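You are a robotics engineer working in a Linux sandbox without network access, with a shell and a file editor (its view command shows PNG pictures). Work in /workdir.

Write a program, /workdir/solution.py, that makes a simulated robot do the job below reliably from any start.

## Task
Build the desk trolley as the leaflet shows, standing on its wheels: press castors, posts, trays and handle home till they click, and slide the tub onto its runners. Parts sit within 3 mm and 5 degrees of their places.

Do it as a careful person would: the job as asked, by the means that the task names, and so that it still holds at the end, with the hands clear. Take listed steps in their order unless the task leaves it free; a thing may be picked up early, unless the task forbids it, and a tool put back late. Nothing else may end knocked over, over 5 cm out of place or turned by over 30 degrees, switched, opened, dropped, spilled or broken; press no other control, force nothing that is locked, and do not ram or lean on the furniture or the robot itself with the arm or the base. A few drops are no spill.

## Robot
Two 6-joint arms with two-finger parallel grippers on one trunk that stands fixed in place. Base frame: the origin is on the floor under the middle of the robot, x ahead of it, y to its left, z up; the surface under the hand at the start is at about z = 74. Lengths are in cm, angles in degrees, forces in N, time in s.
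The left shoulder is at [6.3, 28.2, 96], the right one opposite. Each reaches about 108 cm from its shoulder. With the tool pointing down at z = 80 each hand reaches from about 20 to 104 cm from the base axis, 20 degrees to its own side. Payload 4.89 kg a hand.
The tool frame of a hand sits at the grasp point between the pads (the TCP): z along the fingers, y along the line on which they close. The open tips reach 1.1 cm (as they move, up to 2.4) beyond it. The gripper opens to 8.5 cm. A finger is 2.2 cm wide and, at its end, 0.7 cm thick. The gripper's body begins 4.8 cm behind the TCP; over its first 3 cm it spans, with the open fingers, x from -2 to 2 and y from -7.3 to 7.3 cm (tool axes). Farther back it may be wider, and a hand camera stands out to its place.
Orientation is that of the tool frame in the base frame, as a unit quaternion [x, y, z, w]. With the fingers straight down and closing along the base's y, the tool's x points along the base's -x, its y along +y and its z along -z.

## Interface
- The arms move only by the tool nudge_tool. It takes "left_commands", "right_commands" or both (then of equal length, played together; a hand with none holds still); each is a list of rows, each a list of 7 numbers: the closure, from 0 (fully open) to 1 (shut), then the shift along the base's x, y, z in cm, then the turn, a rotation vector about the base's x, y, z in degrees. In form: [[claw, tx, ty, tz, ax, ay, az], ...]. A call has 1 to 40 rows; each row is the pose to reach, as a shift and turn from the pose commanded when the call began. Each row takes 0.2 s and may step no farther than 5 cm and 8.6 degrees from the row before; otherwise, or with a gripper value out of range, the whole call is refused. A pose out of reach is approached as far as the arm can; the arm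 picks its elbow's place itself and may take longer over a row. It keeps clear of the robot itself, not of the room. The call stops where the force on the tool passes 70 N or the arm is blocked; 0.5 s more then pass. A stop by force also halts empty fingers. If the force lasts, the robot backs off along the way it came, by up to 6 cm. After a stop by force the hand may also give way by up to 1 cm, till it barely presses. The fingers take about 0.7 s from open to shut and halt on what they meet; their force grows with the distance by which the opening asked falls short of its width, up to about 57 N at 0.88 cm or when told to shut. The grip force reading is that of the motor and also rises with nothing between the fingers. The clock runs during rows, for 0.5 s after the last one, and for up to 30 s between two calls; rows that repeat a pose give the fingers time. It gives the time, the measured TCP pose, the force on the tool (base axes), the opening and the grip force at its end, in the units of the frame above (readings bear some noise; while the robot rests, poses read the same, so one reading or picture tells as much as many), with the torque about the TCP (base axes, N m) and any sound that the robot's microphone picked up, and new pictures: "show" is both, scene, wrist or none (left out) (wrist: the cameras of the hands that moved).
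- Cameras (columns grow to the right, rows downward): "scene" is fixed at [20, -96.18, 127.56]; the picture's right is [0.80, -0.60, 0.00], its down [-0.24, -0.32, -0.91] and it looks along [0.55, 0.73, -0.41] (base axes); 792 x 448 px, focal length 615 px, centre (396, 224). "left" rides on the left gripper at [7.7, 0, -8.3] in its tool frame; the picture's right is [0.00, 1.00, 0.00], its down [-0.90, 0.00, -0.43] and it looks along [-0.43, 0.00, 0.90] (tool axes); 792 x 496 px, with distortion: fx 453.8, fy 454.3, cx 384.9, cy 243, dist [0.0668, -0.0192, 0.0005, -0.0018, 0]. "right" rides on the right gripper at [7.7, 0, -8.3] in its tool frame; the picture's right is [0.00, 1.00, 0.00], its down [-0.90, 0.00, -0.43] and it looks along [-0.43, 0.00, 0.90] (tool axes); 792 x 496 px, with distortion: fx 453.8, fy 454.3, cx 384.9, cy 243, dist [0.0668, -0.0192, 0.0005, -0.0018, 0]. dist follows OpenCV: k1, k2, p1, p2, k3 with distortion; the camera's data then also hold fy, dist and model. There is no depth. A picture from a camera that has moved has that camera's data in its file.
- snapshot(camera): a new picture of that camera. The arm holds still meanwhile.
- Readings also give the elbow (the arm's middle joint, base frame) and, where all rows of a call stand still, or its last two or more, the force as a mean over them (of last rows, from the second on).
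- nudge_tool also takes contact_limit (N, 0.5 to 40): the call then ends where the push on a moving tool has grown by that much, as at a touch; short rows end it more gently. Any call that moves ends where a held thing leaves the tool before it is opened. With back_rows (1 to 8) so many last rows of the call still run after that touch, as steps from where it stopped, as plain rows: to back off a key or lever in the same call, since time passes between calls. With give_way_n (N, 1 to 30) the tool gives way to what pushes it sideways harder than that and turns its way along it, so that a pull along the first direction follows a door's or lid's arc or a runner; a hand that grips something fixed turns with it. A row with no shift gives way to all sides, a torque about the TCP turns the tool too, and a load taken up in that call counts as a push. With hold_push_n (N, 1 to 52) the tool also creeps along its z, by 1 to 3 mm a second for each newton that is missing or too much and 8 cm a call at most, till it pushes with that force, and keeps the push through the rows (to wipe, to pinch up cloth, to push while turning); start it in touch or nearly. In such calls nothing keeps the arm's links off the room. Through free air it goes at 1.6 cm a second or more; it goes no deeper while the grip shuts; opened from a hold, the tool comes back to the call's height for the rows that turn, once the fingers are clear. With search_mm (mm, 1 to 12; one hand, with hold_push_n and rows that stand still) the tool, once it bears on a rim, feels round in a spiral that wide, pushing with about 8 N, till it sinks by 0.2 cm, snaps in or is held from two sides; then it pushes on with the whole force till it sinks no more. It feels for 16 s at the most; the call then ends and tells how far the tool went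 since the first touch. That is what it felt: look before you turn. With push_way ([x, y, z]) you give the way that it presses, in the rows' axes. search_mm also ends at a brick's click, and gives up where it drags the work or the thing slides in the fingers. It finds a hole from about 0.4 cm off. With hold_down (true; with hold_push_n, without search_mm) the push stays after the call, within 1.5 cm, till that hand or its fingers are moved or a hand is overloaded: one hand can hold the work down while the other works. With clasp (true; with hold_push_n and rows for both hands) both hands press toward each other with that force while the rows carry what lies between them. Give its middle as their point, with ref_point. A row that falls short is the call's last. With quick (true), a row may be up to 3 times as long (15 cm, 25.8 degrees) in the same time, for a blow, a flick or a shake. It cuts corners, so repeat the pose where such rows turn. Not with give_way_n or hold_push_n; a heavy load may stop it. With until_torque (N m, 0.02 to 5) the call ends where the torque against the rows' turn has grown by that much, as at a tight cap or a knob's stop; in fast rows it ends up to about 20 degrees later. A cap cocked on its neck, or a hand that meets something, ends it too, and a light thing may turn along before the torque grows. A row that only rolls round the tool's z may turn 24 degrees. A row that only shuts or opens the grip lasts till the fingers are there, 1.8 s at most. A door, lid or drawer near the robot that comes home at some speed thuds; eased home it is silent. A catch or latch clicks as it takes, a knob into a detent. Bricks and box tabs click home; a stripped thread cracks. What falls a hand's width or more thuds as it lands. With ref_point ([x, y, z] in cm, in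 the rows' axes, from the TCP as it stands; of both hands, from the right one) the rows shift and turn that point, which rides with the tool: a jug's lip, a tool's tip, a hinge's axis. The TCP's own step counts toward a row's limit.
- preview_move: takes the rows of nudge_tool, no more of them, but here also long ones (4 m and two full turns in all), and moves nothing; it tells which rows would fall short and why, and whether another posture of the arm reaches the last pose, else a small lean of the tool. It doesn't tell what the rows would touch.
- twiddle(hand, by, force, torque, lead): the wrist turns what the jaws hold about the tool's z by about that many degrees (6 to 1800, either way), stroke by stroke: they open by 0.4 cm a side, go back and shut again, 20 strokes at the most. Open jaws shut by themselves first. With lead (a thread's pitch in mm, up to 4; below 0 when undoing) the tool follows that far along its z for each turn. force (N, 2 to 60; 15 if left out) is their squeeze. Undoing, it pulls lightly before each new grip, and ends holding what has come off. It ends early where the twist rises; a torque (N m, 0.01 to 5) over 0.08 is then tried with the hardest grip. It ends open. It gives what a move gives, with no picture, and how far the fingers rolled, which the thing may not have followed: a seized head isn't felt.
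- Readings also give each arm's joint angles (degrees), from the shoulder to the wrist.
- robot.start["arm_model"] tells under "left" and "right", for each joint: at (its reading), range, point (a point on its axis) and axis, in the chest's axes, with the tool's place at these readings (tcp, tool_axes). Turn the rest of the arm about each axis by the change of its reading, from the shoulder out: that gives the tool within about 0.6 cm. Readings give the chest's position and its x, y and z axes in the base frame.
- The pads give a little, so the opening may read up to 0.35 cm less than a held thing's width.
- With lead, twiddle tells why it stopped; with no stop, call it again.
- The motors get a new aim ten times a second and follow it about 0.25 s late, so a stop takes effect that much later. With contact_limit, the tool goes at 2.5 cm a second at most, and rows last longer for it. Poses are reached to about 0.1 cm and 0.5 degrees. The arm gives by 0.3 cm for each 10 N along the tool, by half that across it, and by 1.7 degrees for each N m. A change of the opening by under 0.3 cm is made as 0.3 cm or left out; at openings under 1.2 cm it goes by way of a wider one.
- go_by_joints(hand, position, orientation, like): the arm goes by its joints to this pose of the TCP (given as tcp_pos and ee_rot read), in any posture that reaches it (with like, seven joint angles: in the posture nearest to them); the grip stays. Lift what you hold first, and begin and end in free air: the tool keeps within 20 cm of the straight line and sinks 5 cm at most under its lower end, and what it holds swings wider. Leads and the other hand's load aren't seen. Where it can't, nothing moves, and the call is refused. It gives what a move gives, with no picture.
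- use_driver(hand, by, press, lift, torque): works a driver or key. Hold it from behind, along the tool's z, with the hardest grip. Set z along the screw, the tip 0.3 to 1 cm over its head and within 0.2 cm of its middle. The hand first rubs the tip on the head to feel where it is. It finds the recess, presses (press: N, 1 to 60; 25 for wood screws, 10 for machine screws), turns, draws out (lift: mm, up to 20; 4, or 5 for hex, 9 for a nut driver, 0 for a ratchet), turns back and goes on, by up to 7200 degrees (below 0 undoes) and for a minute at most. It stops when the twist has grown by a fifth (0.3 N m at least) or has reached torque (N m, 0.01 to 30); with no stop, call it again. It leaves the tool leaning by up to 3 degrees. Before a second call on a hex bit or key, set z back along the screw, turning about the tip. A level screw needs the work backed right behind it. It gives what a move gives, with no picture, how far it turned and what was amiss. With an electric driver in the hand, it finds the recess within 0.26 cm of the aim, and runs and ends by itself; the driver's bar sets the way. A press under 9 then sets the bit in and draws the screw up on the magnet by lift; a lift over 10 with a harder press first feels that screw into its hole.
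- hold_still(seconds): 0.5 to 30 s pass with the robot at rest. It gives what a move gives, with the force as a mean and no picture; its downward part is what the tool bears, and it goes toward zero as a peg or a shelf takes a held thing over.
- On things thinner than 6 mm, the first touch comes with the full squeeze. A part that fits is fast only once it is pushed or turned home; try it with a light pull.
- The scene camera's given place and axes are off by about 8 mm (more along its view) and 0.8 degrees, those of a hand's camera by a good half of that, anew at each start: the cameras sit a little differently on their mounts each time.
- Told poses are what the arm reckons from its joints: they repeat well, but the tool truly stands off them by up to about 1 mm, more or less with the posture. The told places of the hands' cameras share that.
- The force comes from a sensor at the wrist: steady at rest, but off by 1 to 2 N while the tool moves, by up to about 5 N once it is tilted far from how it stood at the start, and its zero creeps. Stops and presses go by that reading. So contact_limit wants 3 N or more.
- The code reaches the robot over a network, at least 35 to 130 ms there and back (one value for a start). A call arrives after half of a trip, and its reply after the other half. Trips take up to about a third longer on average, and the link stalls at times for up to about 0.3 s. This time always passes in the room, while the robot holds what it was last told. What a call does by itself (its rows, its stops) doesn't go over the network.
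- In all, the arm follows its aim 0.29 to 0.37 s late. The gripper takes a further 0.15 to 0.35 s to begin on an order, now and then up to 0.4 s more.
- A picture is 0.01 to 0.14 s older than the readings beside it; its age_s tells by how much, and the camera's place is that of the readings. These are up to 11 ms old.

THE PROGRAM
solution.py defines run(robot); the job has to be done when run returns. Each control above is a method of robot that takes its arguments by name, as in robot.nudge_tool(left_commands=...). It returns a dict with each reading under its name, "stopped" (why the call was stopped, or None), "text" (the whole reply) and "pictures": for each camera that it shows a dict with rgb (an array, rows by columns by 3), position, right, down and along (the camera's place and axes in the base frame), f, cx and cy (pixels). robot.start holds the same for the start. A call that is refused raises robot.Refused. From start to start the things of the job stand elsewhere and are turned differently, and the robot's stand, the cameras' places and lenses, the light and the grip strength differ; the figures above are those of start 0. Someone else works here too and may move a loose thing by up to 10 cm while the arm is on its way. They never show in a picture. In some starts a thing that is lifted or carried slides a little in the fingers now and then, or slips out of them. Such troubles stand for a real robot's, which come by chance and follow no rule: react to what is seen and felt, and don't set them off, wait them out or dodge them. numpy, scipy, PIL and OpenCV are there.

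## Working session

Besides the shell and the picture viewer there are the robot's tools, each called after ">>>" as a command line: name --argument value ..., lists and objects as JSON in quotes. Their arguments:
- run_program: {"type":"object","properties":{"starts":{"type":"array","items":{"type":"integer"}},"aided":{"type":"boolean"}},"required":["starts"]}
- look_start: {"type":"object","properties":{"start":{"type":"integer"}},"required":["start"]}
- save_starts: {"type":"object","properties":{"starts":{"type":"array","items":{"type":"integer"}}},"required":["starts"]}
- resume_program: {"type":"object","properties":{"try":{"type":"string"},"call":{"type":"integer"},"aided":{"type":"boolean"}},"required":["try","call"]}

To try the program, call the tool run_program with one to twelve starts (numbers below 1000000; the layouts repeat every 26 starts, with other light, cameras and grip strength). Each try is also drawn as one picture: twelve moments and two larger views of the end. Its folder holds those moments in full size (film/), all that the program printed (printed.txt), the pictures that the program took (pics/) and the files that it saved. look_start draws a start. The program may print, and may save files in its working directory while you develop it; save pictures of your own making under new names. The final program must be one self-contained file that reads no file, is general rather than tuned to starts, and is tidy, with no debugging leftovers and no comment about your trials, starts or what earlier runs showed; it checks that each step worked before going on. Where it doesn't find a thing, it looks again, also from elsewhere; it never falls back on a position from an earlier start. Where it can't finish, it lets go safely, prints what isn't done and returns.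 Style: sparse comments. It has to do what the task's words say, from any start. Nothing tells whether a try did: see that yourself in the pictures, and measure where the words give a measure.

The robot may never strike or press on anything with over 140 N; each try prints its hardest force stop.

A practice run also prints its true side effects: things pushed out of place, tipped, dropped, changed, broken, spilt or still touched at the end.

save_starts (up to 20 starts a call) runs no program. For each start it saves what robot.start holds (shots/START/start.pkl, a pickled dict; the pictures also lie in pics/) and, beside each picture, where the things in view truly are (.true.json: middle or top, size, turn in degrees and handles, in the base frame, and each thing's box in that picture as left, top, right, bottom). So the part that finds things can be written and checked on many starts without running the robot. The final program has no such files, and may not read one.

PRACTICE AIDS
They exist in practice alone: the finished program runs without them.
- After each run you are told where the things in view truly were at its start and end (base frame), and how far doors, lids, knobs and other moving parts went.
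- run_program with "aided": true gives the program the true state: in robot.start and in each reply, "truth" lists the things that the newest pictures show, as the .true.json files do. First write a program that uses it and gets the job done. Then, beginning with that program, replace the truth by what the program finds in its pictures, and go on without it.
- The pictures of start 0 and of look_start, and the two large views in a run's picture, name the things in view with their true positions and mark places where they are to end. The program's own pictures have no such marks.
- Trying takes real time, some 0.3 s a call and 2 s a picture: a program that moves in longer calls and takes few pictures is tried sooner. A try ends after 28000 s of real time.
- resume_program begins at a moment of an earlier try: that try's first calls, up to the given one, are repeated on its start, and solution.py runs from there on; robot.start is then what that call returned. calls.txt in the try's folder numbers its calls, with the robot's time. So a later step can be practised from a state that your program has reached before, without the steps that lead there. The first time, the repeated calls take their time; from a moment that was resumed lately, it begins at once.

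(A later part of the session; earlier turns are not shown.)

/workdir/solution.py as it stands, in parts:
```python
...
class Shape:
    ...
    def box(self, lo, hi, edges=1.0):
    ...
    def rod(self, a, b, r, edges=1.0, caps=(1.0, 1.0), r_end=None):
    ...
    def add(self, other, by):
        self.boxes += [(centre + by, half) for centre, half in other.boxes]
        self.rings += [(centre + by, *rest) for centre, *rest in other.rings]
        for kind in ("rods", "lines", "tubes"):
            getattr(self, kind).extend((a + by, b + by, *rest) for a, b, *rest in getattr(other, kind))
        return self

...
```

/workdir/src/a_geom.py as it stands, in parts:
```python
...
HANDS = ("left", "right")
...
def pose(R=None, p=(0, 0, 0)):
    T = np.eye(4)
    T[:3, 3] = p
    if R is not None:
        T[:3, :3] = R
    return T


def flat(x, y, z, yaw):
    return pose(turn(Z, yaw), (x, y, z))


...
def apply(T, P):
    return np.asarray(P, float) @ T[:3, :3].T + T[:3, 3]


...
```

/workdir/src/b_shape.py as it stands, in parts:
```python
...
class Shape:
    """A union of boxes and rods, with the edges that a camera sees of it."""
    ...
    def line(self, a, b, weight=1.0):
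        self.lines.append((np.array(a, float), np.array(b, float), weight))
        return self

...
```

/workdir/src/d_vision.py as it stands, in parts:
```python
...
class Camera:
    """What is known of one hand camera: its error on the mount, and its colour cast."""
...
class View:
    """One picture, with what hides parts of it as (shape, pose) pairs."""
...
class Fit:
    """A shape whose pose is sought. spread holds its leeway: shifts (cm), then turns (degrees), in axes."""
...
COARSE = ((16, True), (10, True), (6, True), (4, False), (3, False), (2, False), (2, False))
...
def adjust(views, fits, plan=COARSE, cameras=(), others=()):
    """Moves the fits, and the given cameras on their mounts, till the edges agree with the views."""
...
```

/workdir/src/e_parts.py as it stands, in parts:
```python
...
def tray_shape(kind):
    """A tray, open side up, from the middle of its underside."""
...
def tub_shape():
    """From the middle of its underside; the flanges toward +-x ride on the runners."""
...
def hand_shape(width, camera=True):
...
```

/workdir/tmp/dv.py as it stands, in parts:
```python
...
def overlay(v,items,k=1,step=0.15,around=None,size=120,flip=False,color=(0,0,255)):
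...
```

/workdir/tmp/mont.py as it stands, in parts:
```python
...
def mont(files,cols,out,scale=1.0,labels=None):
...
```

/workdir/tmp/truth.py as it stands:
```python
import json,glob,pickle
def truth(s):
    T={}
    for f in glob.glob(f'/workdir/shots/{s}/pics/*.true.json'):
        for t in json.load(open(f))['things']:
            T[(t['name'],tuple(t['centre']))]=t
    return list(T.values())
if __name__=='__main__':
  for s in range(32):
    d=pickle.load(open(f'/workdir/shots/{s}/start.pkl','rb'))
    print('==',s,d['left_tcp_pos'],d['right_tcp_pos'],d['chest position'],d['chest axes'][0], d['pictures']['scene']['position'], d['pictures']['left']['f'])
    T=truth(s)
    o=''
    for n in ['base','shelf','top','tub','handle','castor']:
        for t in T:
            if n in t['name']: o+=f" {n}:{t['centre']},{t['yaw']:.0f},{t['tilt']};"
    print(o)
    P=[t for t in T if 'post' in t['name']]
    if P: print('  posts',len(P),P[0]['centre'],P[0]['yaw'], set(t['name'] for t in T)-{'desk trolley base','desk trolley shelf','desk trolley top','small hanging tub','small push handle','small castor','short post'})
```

View /workdir/tmp/a.png

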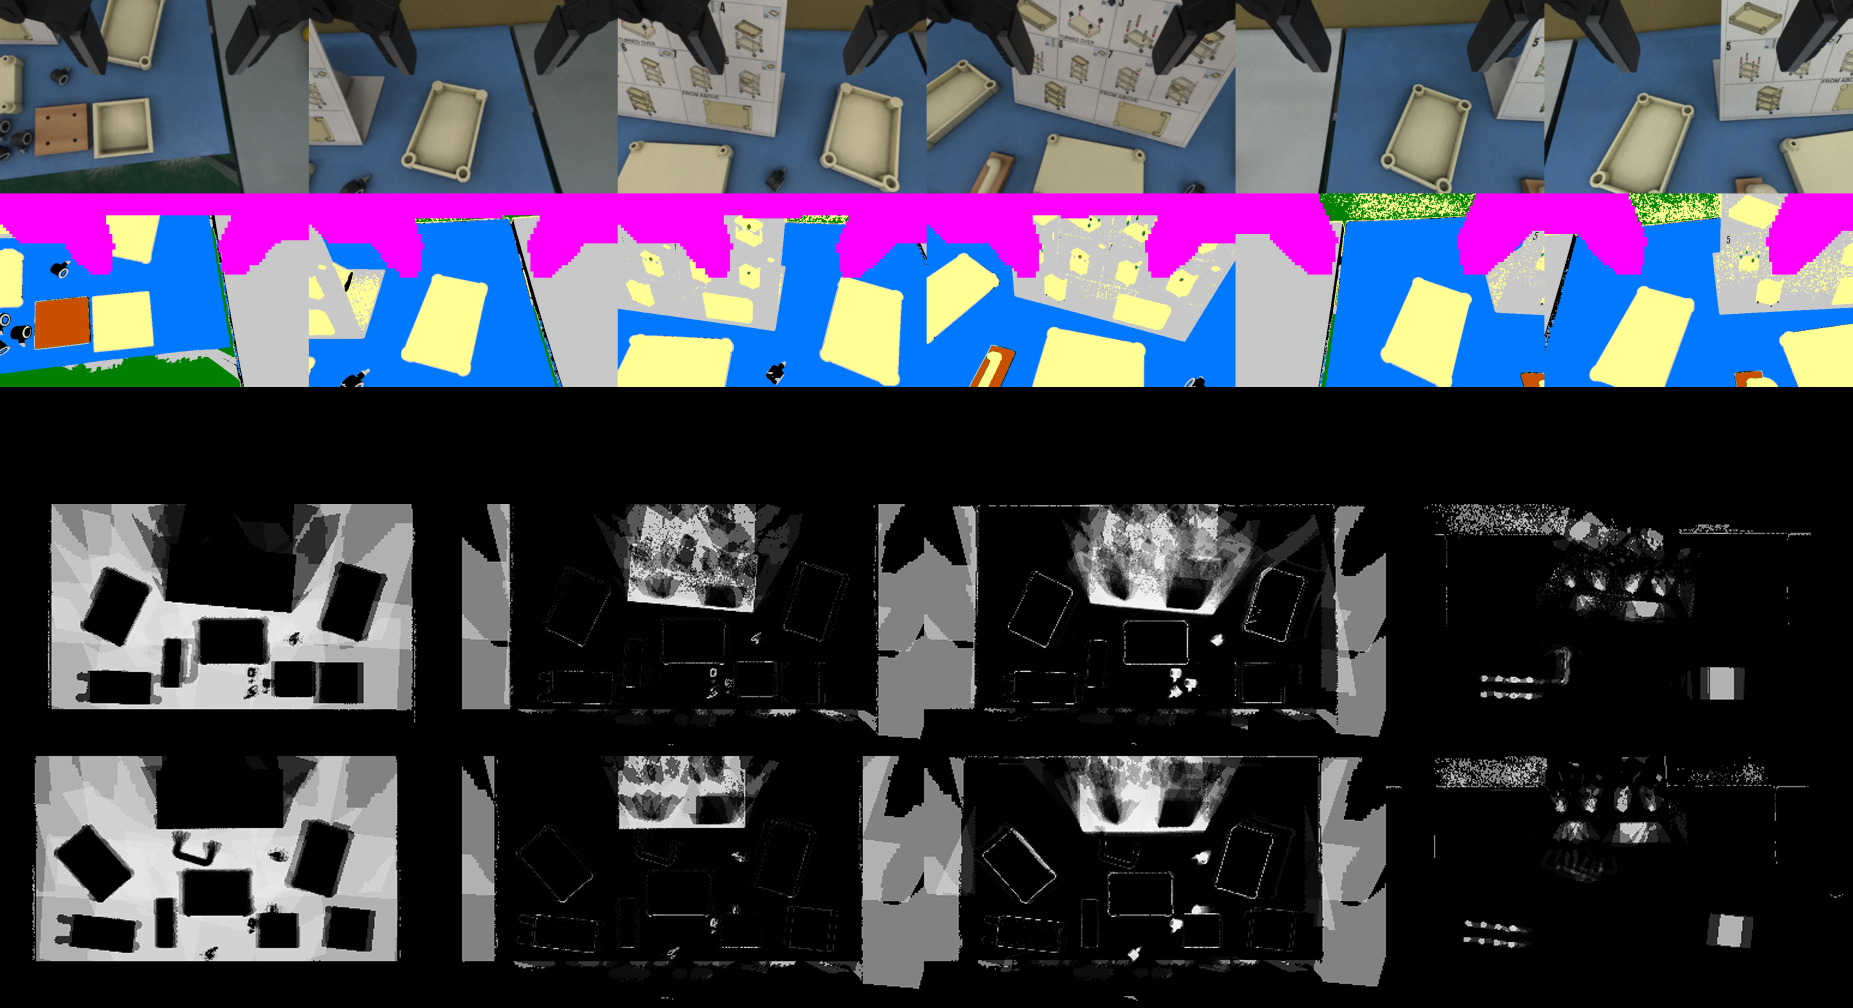

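```bash
cd /workdir/tmp && cat > t7.py <<'EOF'
from sv import *
cams={h:Camera() for h in HANDS}
for h,e in pickle.load(open('cal0.pkl','rb')).items(): cams[h].error=e
def L(n,run):
    d=pickle.load(open(f'/workdir/runs/{run}/{n}.pkl','rb')); la=d['last']
    sc=[(hand_shape(round(la[h+'_grip_width'],1),h!=d['cam']),pose(Rotation.from_quat(la[h+'_ee_rot']).as_matrix(),la[h+'_tcp_pos'])) for h in HANDS]
    return View(d['pic'],cams[d['cam']],sc)
def tub(bx=5.85,by=5.85,r=0.6,zb=0.1,ins=0.1):
    s=Shape(); s.add(tub_shape(),0*Z); s.boxes=[b for b in s.boxes if b[0][2]>3]
    s.box((-bx,-by+r,0.1),(bx,by-r,3.0),0).box((-bx+r,-by,0.1),(bx-r,by,3.0),0)
    for k in (-1,1):
        for j in (-1,1): s.rod((k*(bx-r),j*(by-r),0.5),(k*(bx-r),j*(by-r),3.3),r,caps=(0,0))
        s.line((k*(bx-ins),-5,zb),(k*(bx-ins),5,zb)).line((-5,k*(by-ins),zb),(5,k*(by-ins),zb))
    return s
v=L('u_side','030_start0'); S=flat(71.57,-11.83,99.33,-89); 
f=adjust([v],[Fit(tub_shape(),S@pose(None,(0,-16,-4.2)),[.4,.4,.4,3,3,2])],COARSE); print(f.score)
ims=[overlay(v,[(tub(),f.T)],2,0.2,apply(f.T,(0,0,2)),330,True)]
U=flat(71.8,-11.8,99.33-.55-3.6,-89)
for n in ('u_end','u_end2'):
    v=L(n,'030_start0'); ims.append(overlay(v,[(tub(),U),(tray_shape('top'),S)],2,0.2,apply(U,(0,0,2)),330,True))
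mont(ims,3,'a.png')
EOF
python3 t7.py
```

```text
0.8010405555806179
```

View /workdir/tmp/a.png

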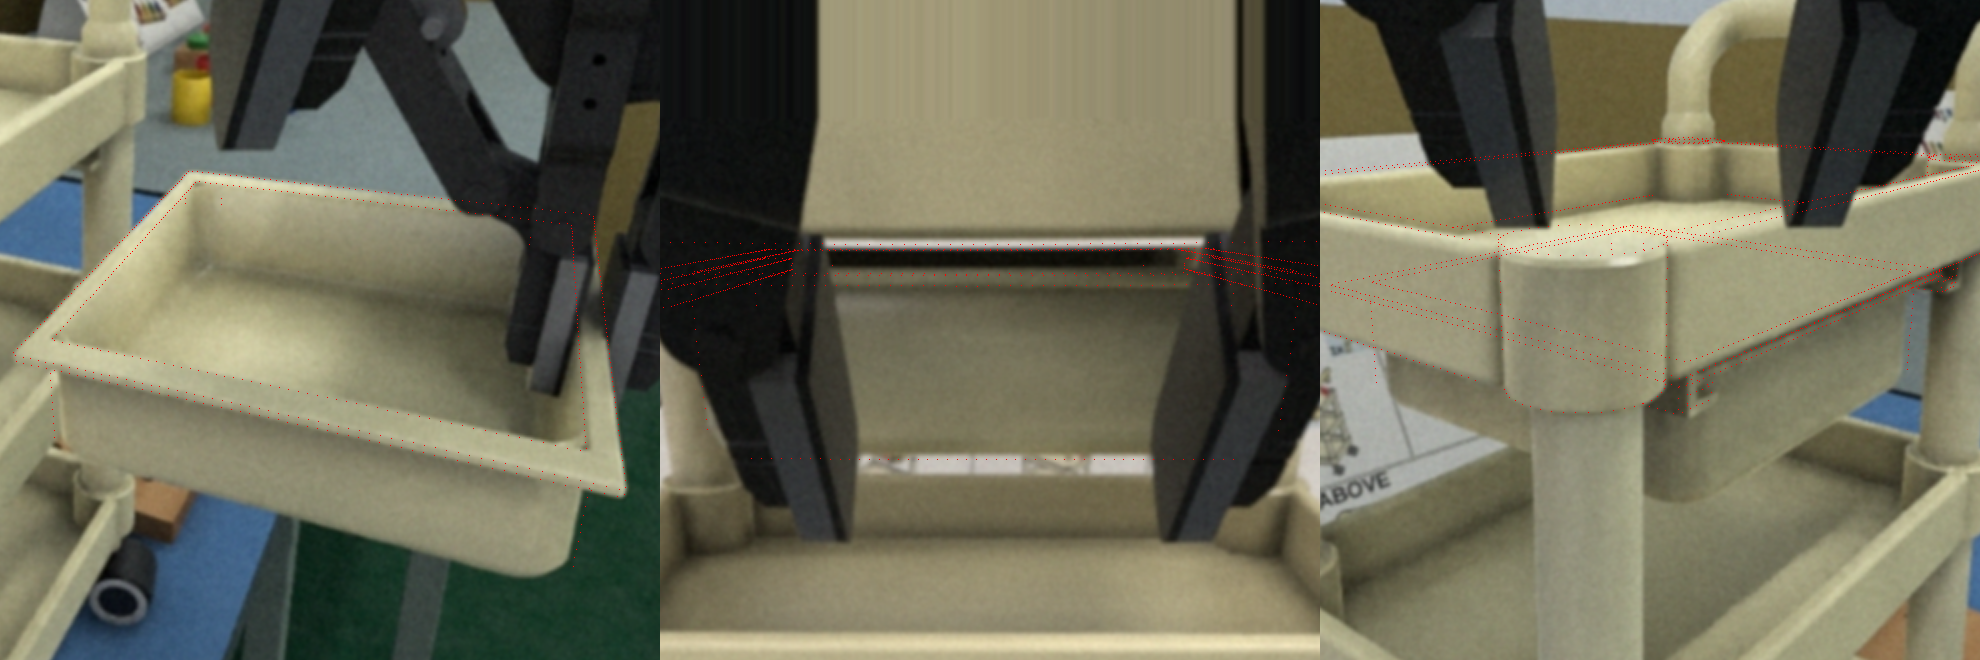

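```bash
cd /workdir; wc -l src/*; cat dev/b.sh; cat src/a_geom.py src/b_shape.py
```

```text
   97 src/a_geom.py
  136 src/b_shape.py
   88 src/c_kin.py
  234 src/d_vision.py
  137 src/e_parts.py
  220 src/f_robot.py
  266 src/g_find.py
   70 src/h_look.py
 1248 total
#!/bin/bash
# dev build: all of src plus the given extra files
cd /workdir; python3 - "$@" <<'PY'
import sys,glob
parts=[open(f).read().strip('\n') for f in sorted(glob.glob('src/[a-z]_*.py'))+sys.argv[1:]]
open('solution.py','w').write('\n\n\n'.join(parts)+'\n')
PY
python3 -m py_compile solution.py && rm -rf __pycache__
"""Builds the desk trolley: castors, posts, shelf, posts, top, handle, tub."""
import functools
import itertools
import math

import cv2
import numpy as np
from scipy.ndimage import gaussian_filter
from scipy.spatial.transform import Rotation

HANDS = ("left", "right")
X, Y, Z = np.eye(3)
DOWN = np.diag([-1.0, 1.0, -1.0])
MIRROR = np.diag([1.0, -1.0, 1.0])
TABLE = 74.0


class Trouble(Exception):
    """A step could not be done."""


# ---------------------------------------------------------------- geometry

def unit(v):
    v = np.asarray(v, float)
    return v / np.maximum(np.linalg.norm(v, axis=-1, keepdims=True), 1e-12)


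def turn(axis, degrees):
    return cv2.Rodrigues(unit(axis) * np.radians(degrees))[0]


def turn_vector(R):
    return np.degrees(Rotation.from_matrix(R).as_rotvec())


def angle(a, b):
    return np.degrees(np.arccos(np.clip(unit(a) @ unit(b), -1, 1)))


def heading(v):
    return np.degrees(np.arctan2(v[1], v[0]))


def wrap(degrees, period=360):
    return (degrees + period / 2) % period - period / 2


def pose(R=None, p=(0, 0, 0)):
    T = np.eye(4)
    T[:3, 3] = p
    if R is not None:
        T[:3, :3] = R
    return T


def flat(x, y, z, yaw):
    return pose(turn(Z, yaw), (x, y, z))


def inv(T):
    return pose(T[:3, :3].T, -T[:3, :3].T @ T[:3, 3])


def apply(T, P):
    return np.asarray(P, float) @ T[:3, :3].T + T[:3, 3]


def shifted(T, d):
    return pose(T[:3, :3], T[:3, 3] + d)


def swung(T, R, about):
    return pose(R @ T[:3, :3], R @ (T[:3, 3] - about) + about)


def frame(z, y):
    """Axes with the given z, and y as near as can be to the given one."""
    z = unit(z)
    x = unit(np.cross(y, z))
    return np.column_stack([x, np.cross(z, x), z])


def across(axis):
    return frame(axis, X if abs(unit(axis)[0]) < 0.8 else Y)


def align(a, b):
    """The least turn that takes direction a to b."""
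    axis = np.cross(unit(a), unit(b))
    return turn(axis if np.linalg.norm(axis) > 1e-9 else across(a)[:, 0], angle(a, b))


def apart(A, B):
    cos = (np.trace(A[:3, :3].T @ B[:3, :3]) - 1) / 2
    return np.linalg.norm(A[:3, 3] - B[:3, 3]), np.degrees(np.arccos(np.clip(cos, -1, 1)))


# ---------------------------------------------------------------- shapes

def portions(counts):
    """For items cut into so many pieces: each piece's item, and its middle from 0 to 1."""
    counts = counts.astype(int)
    k = np.repeat(np.arange(len(counts)), counts)
    return k, ((np.arange(len(k)) - (np.cumsum(counts) - counts)[k] + 0.5) / counts[k])[:, None]


class Shape:
    """A union of boxes and rods, with the edges that a camera sees of it."""

    def __init__(self):
        self.boxes, self.rods, self.lines, self.rings, self.tubes = [], [], [], [], []

    def box(self, lo, hi, edges=1.0):
        lo, hi = np.minimum(lo, hi).astype(float), np.maximum(lo, hi).astype(float)
        self.boxes.append(((lo + hi) / 2, (hi - lo) / 2))
        corners = np.array(list(itertools.product(*zip(lo, hi))))
        if edges:
            for i, j in itertools.combinations(range(8), 2):
                if i ^ j in (1, 2, 4):
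                    self.line(corners[i], corners[j], edges)
        return self

    def rod(self, a, b, r, edges=1.0, caps=(1.0, 1.0), r_end=None):
        a, b = np.array(a, float), np.array(b, float)
        r_end = r if r_end is None else r_end
        self.rods.append((a, b, min(r, r_end)))
        if edges:
            self.tubes.append((a, b, r, r_end, edges))
        for centre, radius, weight in ((a, r, caps[0]), (b, r_end, caps[1])):
            if weight:
                self.ring(centre, b - a, radius, weight)
        return self

    def line(self, a, b, weight=1.0):
        self.lines.append((np.array(a, float), np.array(b, float), weight))
        return self

    def ring(self, centre, axis, r, weight=1.0):
        self.rings.append((np.array(centre, float), across(axis), r, weight))
        return self

    def add(self, other, by):
        self.boxes += [(centre + by, half) for centre, half in other.boxes]
        self.rings += [(centre + by, *rest) for centre, *rest in other.rings]
        for kind in ("rods", "lines", "tubes"):
            getattr(self, kind).extend((a + by, b + by, *rest) for a, b, *rest in getattr(other, kind))
        return self

    def bounds(self, R=np.eye(3)):
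        ends = [R @ centre + k * np.abs(R) @ half for centre, half in self.boxes for k in (-1, 1)]
        for a, b, r in self.rods:
            ends += [R @ p + k * r * np.sqrt(1.0001 - (R @ unit(b - a)) ** 2) for p in (a, b) for k in (-1, 1)]
        return np.min(ends, 0), np.max(ends, 0)

    def balls(self, least=0.3):
        """Rows of x, y, z, radius that together fill the shape."""
        found = []
        for centre, half in self.boxes:
            r = max(half.min(), least)
            inner = np.maximum(half - r, 0)
            grid = [np.linspace(-h, h, 1 + int(np.ceil(1.3 * h / r))) for h in inner]
            found += [(*(centre + p), r) for p in itertools.product(*grid)]
        for a, b, r in self.rods:
            length = np.linalg.norm(b - a)
            inner = max(length / 2 - 0.7 * r, 0)
            found += [(*((a + b) / 2 + t * unit(b - a)), r) for t in np.linspace(-inner, inner, 1 + int(np.ceil(2 * inner / r)))]
        return np.array(found)

    def edges(self, eye, step):
        """Points, tangents and weights of the edges that are in sight from eye."""
        found = []
        lines = [np.array(k) for k in zip(*self.lines)] or [np.zeros((0, 3)), np.zeros((0, 3)), np.zeros(0)]
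        if self.tubes:
            a, b, ra, rb, weight = (np.array(k) for k in zip(*self.tubes))
            axis = unit(b - a)
            up = ((eye - a) * axis).sum(1)
            off = eye - a - axis * up[:, None]
            cos = ((ra + (rb - ra) * up / np.linalg.norm(b - a, axis=1)) / (np.linalg.norm(off, axis=1) + 1e-9))[:, None]
            for side in (-1, 1):
                n = unit(off) * cos + side * np.cross(axis, unit(off)) * np.sqrt(np.maximum(1 - cos * cos, 0))
                new = a + ra[:, None] * n, b + rb[:, None] * n, weight
                lines = [np.concatenate([old, k[np.abs(cos[:, 0]) < 0.95]]) for old, k in zip(lines, new)]
        a, b, weight = lines
        k, t = portions(np.maximum(1, np.linalg.norm(b - a, axis=1) / step))
        found.append((a[k] + (b - a)[k] * t, unit(b - a)[k], weight[k]))
        if self.rings:
            centre, R, r, weight = (np.array(k) for k in zip(*self.rings))
            k, t = portions(np.maximum(14, 2 * np.pi * r / step))
            cos, sin = np.cos(2 * np.pi * t), np.sin(2 * np.pi * t)
            found.append((centre[k] + r[k, None] * (cos * R[k, :, 0] + sin * R[k, :, 1]),
                          cos * R[k, :, 1] - sin * R[k, :, 0], weight[k]))
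        P, along, weight = (np.concatenate(k) for k in zip(*found))
        seen = ~self.hides(eye, P + 0.04 * unit(eye - P), -0.02)
        return P[seen], along[seen], weight[seen]

    def hides(self, eye, P, grow=0.0):
        """Whether the shape lies between eye and each point."""
        D = np.ascontiguousarray((P - eye).T) + 1e-9
        hit = np.zeros(len(P), bool)
        for centre, half in self.boxes:
            t0, t1 = (centre - half - grow - eye)[:, None] / D, (centre + half + grow - eye)[:, None] / D
            enter, leave = np.minimum(t0, t1).max(0), np.maximum(t0, t1).min(0)
            hit |= (enter < leave) & (enter < 1) & (leave > 0)
        squares = (D * D).sum(0)
        for a, b, r in self.rods:
            length, o = math.dist(a, b), eye - a
            axis = (b - a) / length
            da, oa = axis @ D + 1e-12, o @ axis
            A, B = squares - da * da + 1e-9, o @ D - oa * da
            disc = B * B - A * (o @ o - oa * oa - (r + grow) ** 2)
            near = np.nonzero(disc > 0)[0]
            if len(near):
                A, B, da, root = A[near], B[near], da[near], np.sqrt(disc[near])
                t0, t1 = (-grow - oa) / da, (length + grow - oa) / da
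                enter = np.maximum((-B - root) / A, np.minimum(t0, t1))
                leave = np.minimum((-B + root) / A, np.maximum(t0, t1))
                hit[near] |= (enter < leave) & (enter < 1) & (leave > 0)
        return hit

    def distance(self, P):
        """Signed distance of each point from the shape."""
        best = np.full(len(P), np.inf)
        parts = [np.abs(P - centre) - half for centre, half in self.boxes]
        for a, b, r in self.rods:
            length, axis = np.linalg.norm(b - a), unit(b - a)
            h = (P - a) @ axis
            radial = np.linalg.norm(P - a - h[:, None] * axis, axis=1)
            parts.append(np.column_stack([radial - r, np.abs(h - length / 2) - length / 2]))
        for q in parts:
            best = np.minimum(best, np.linalg.norm(np.maximum(q, 0), axis=1) + np.minimum(q.max(1), 0))
        return best
```

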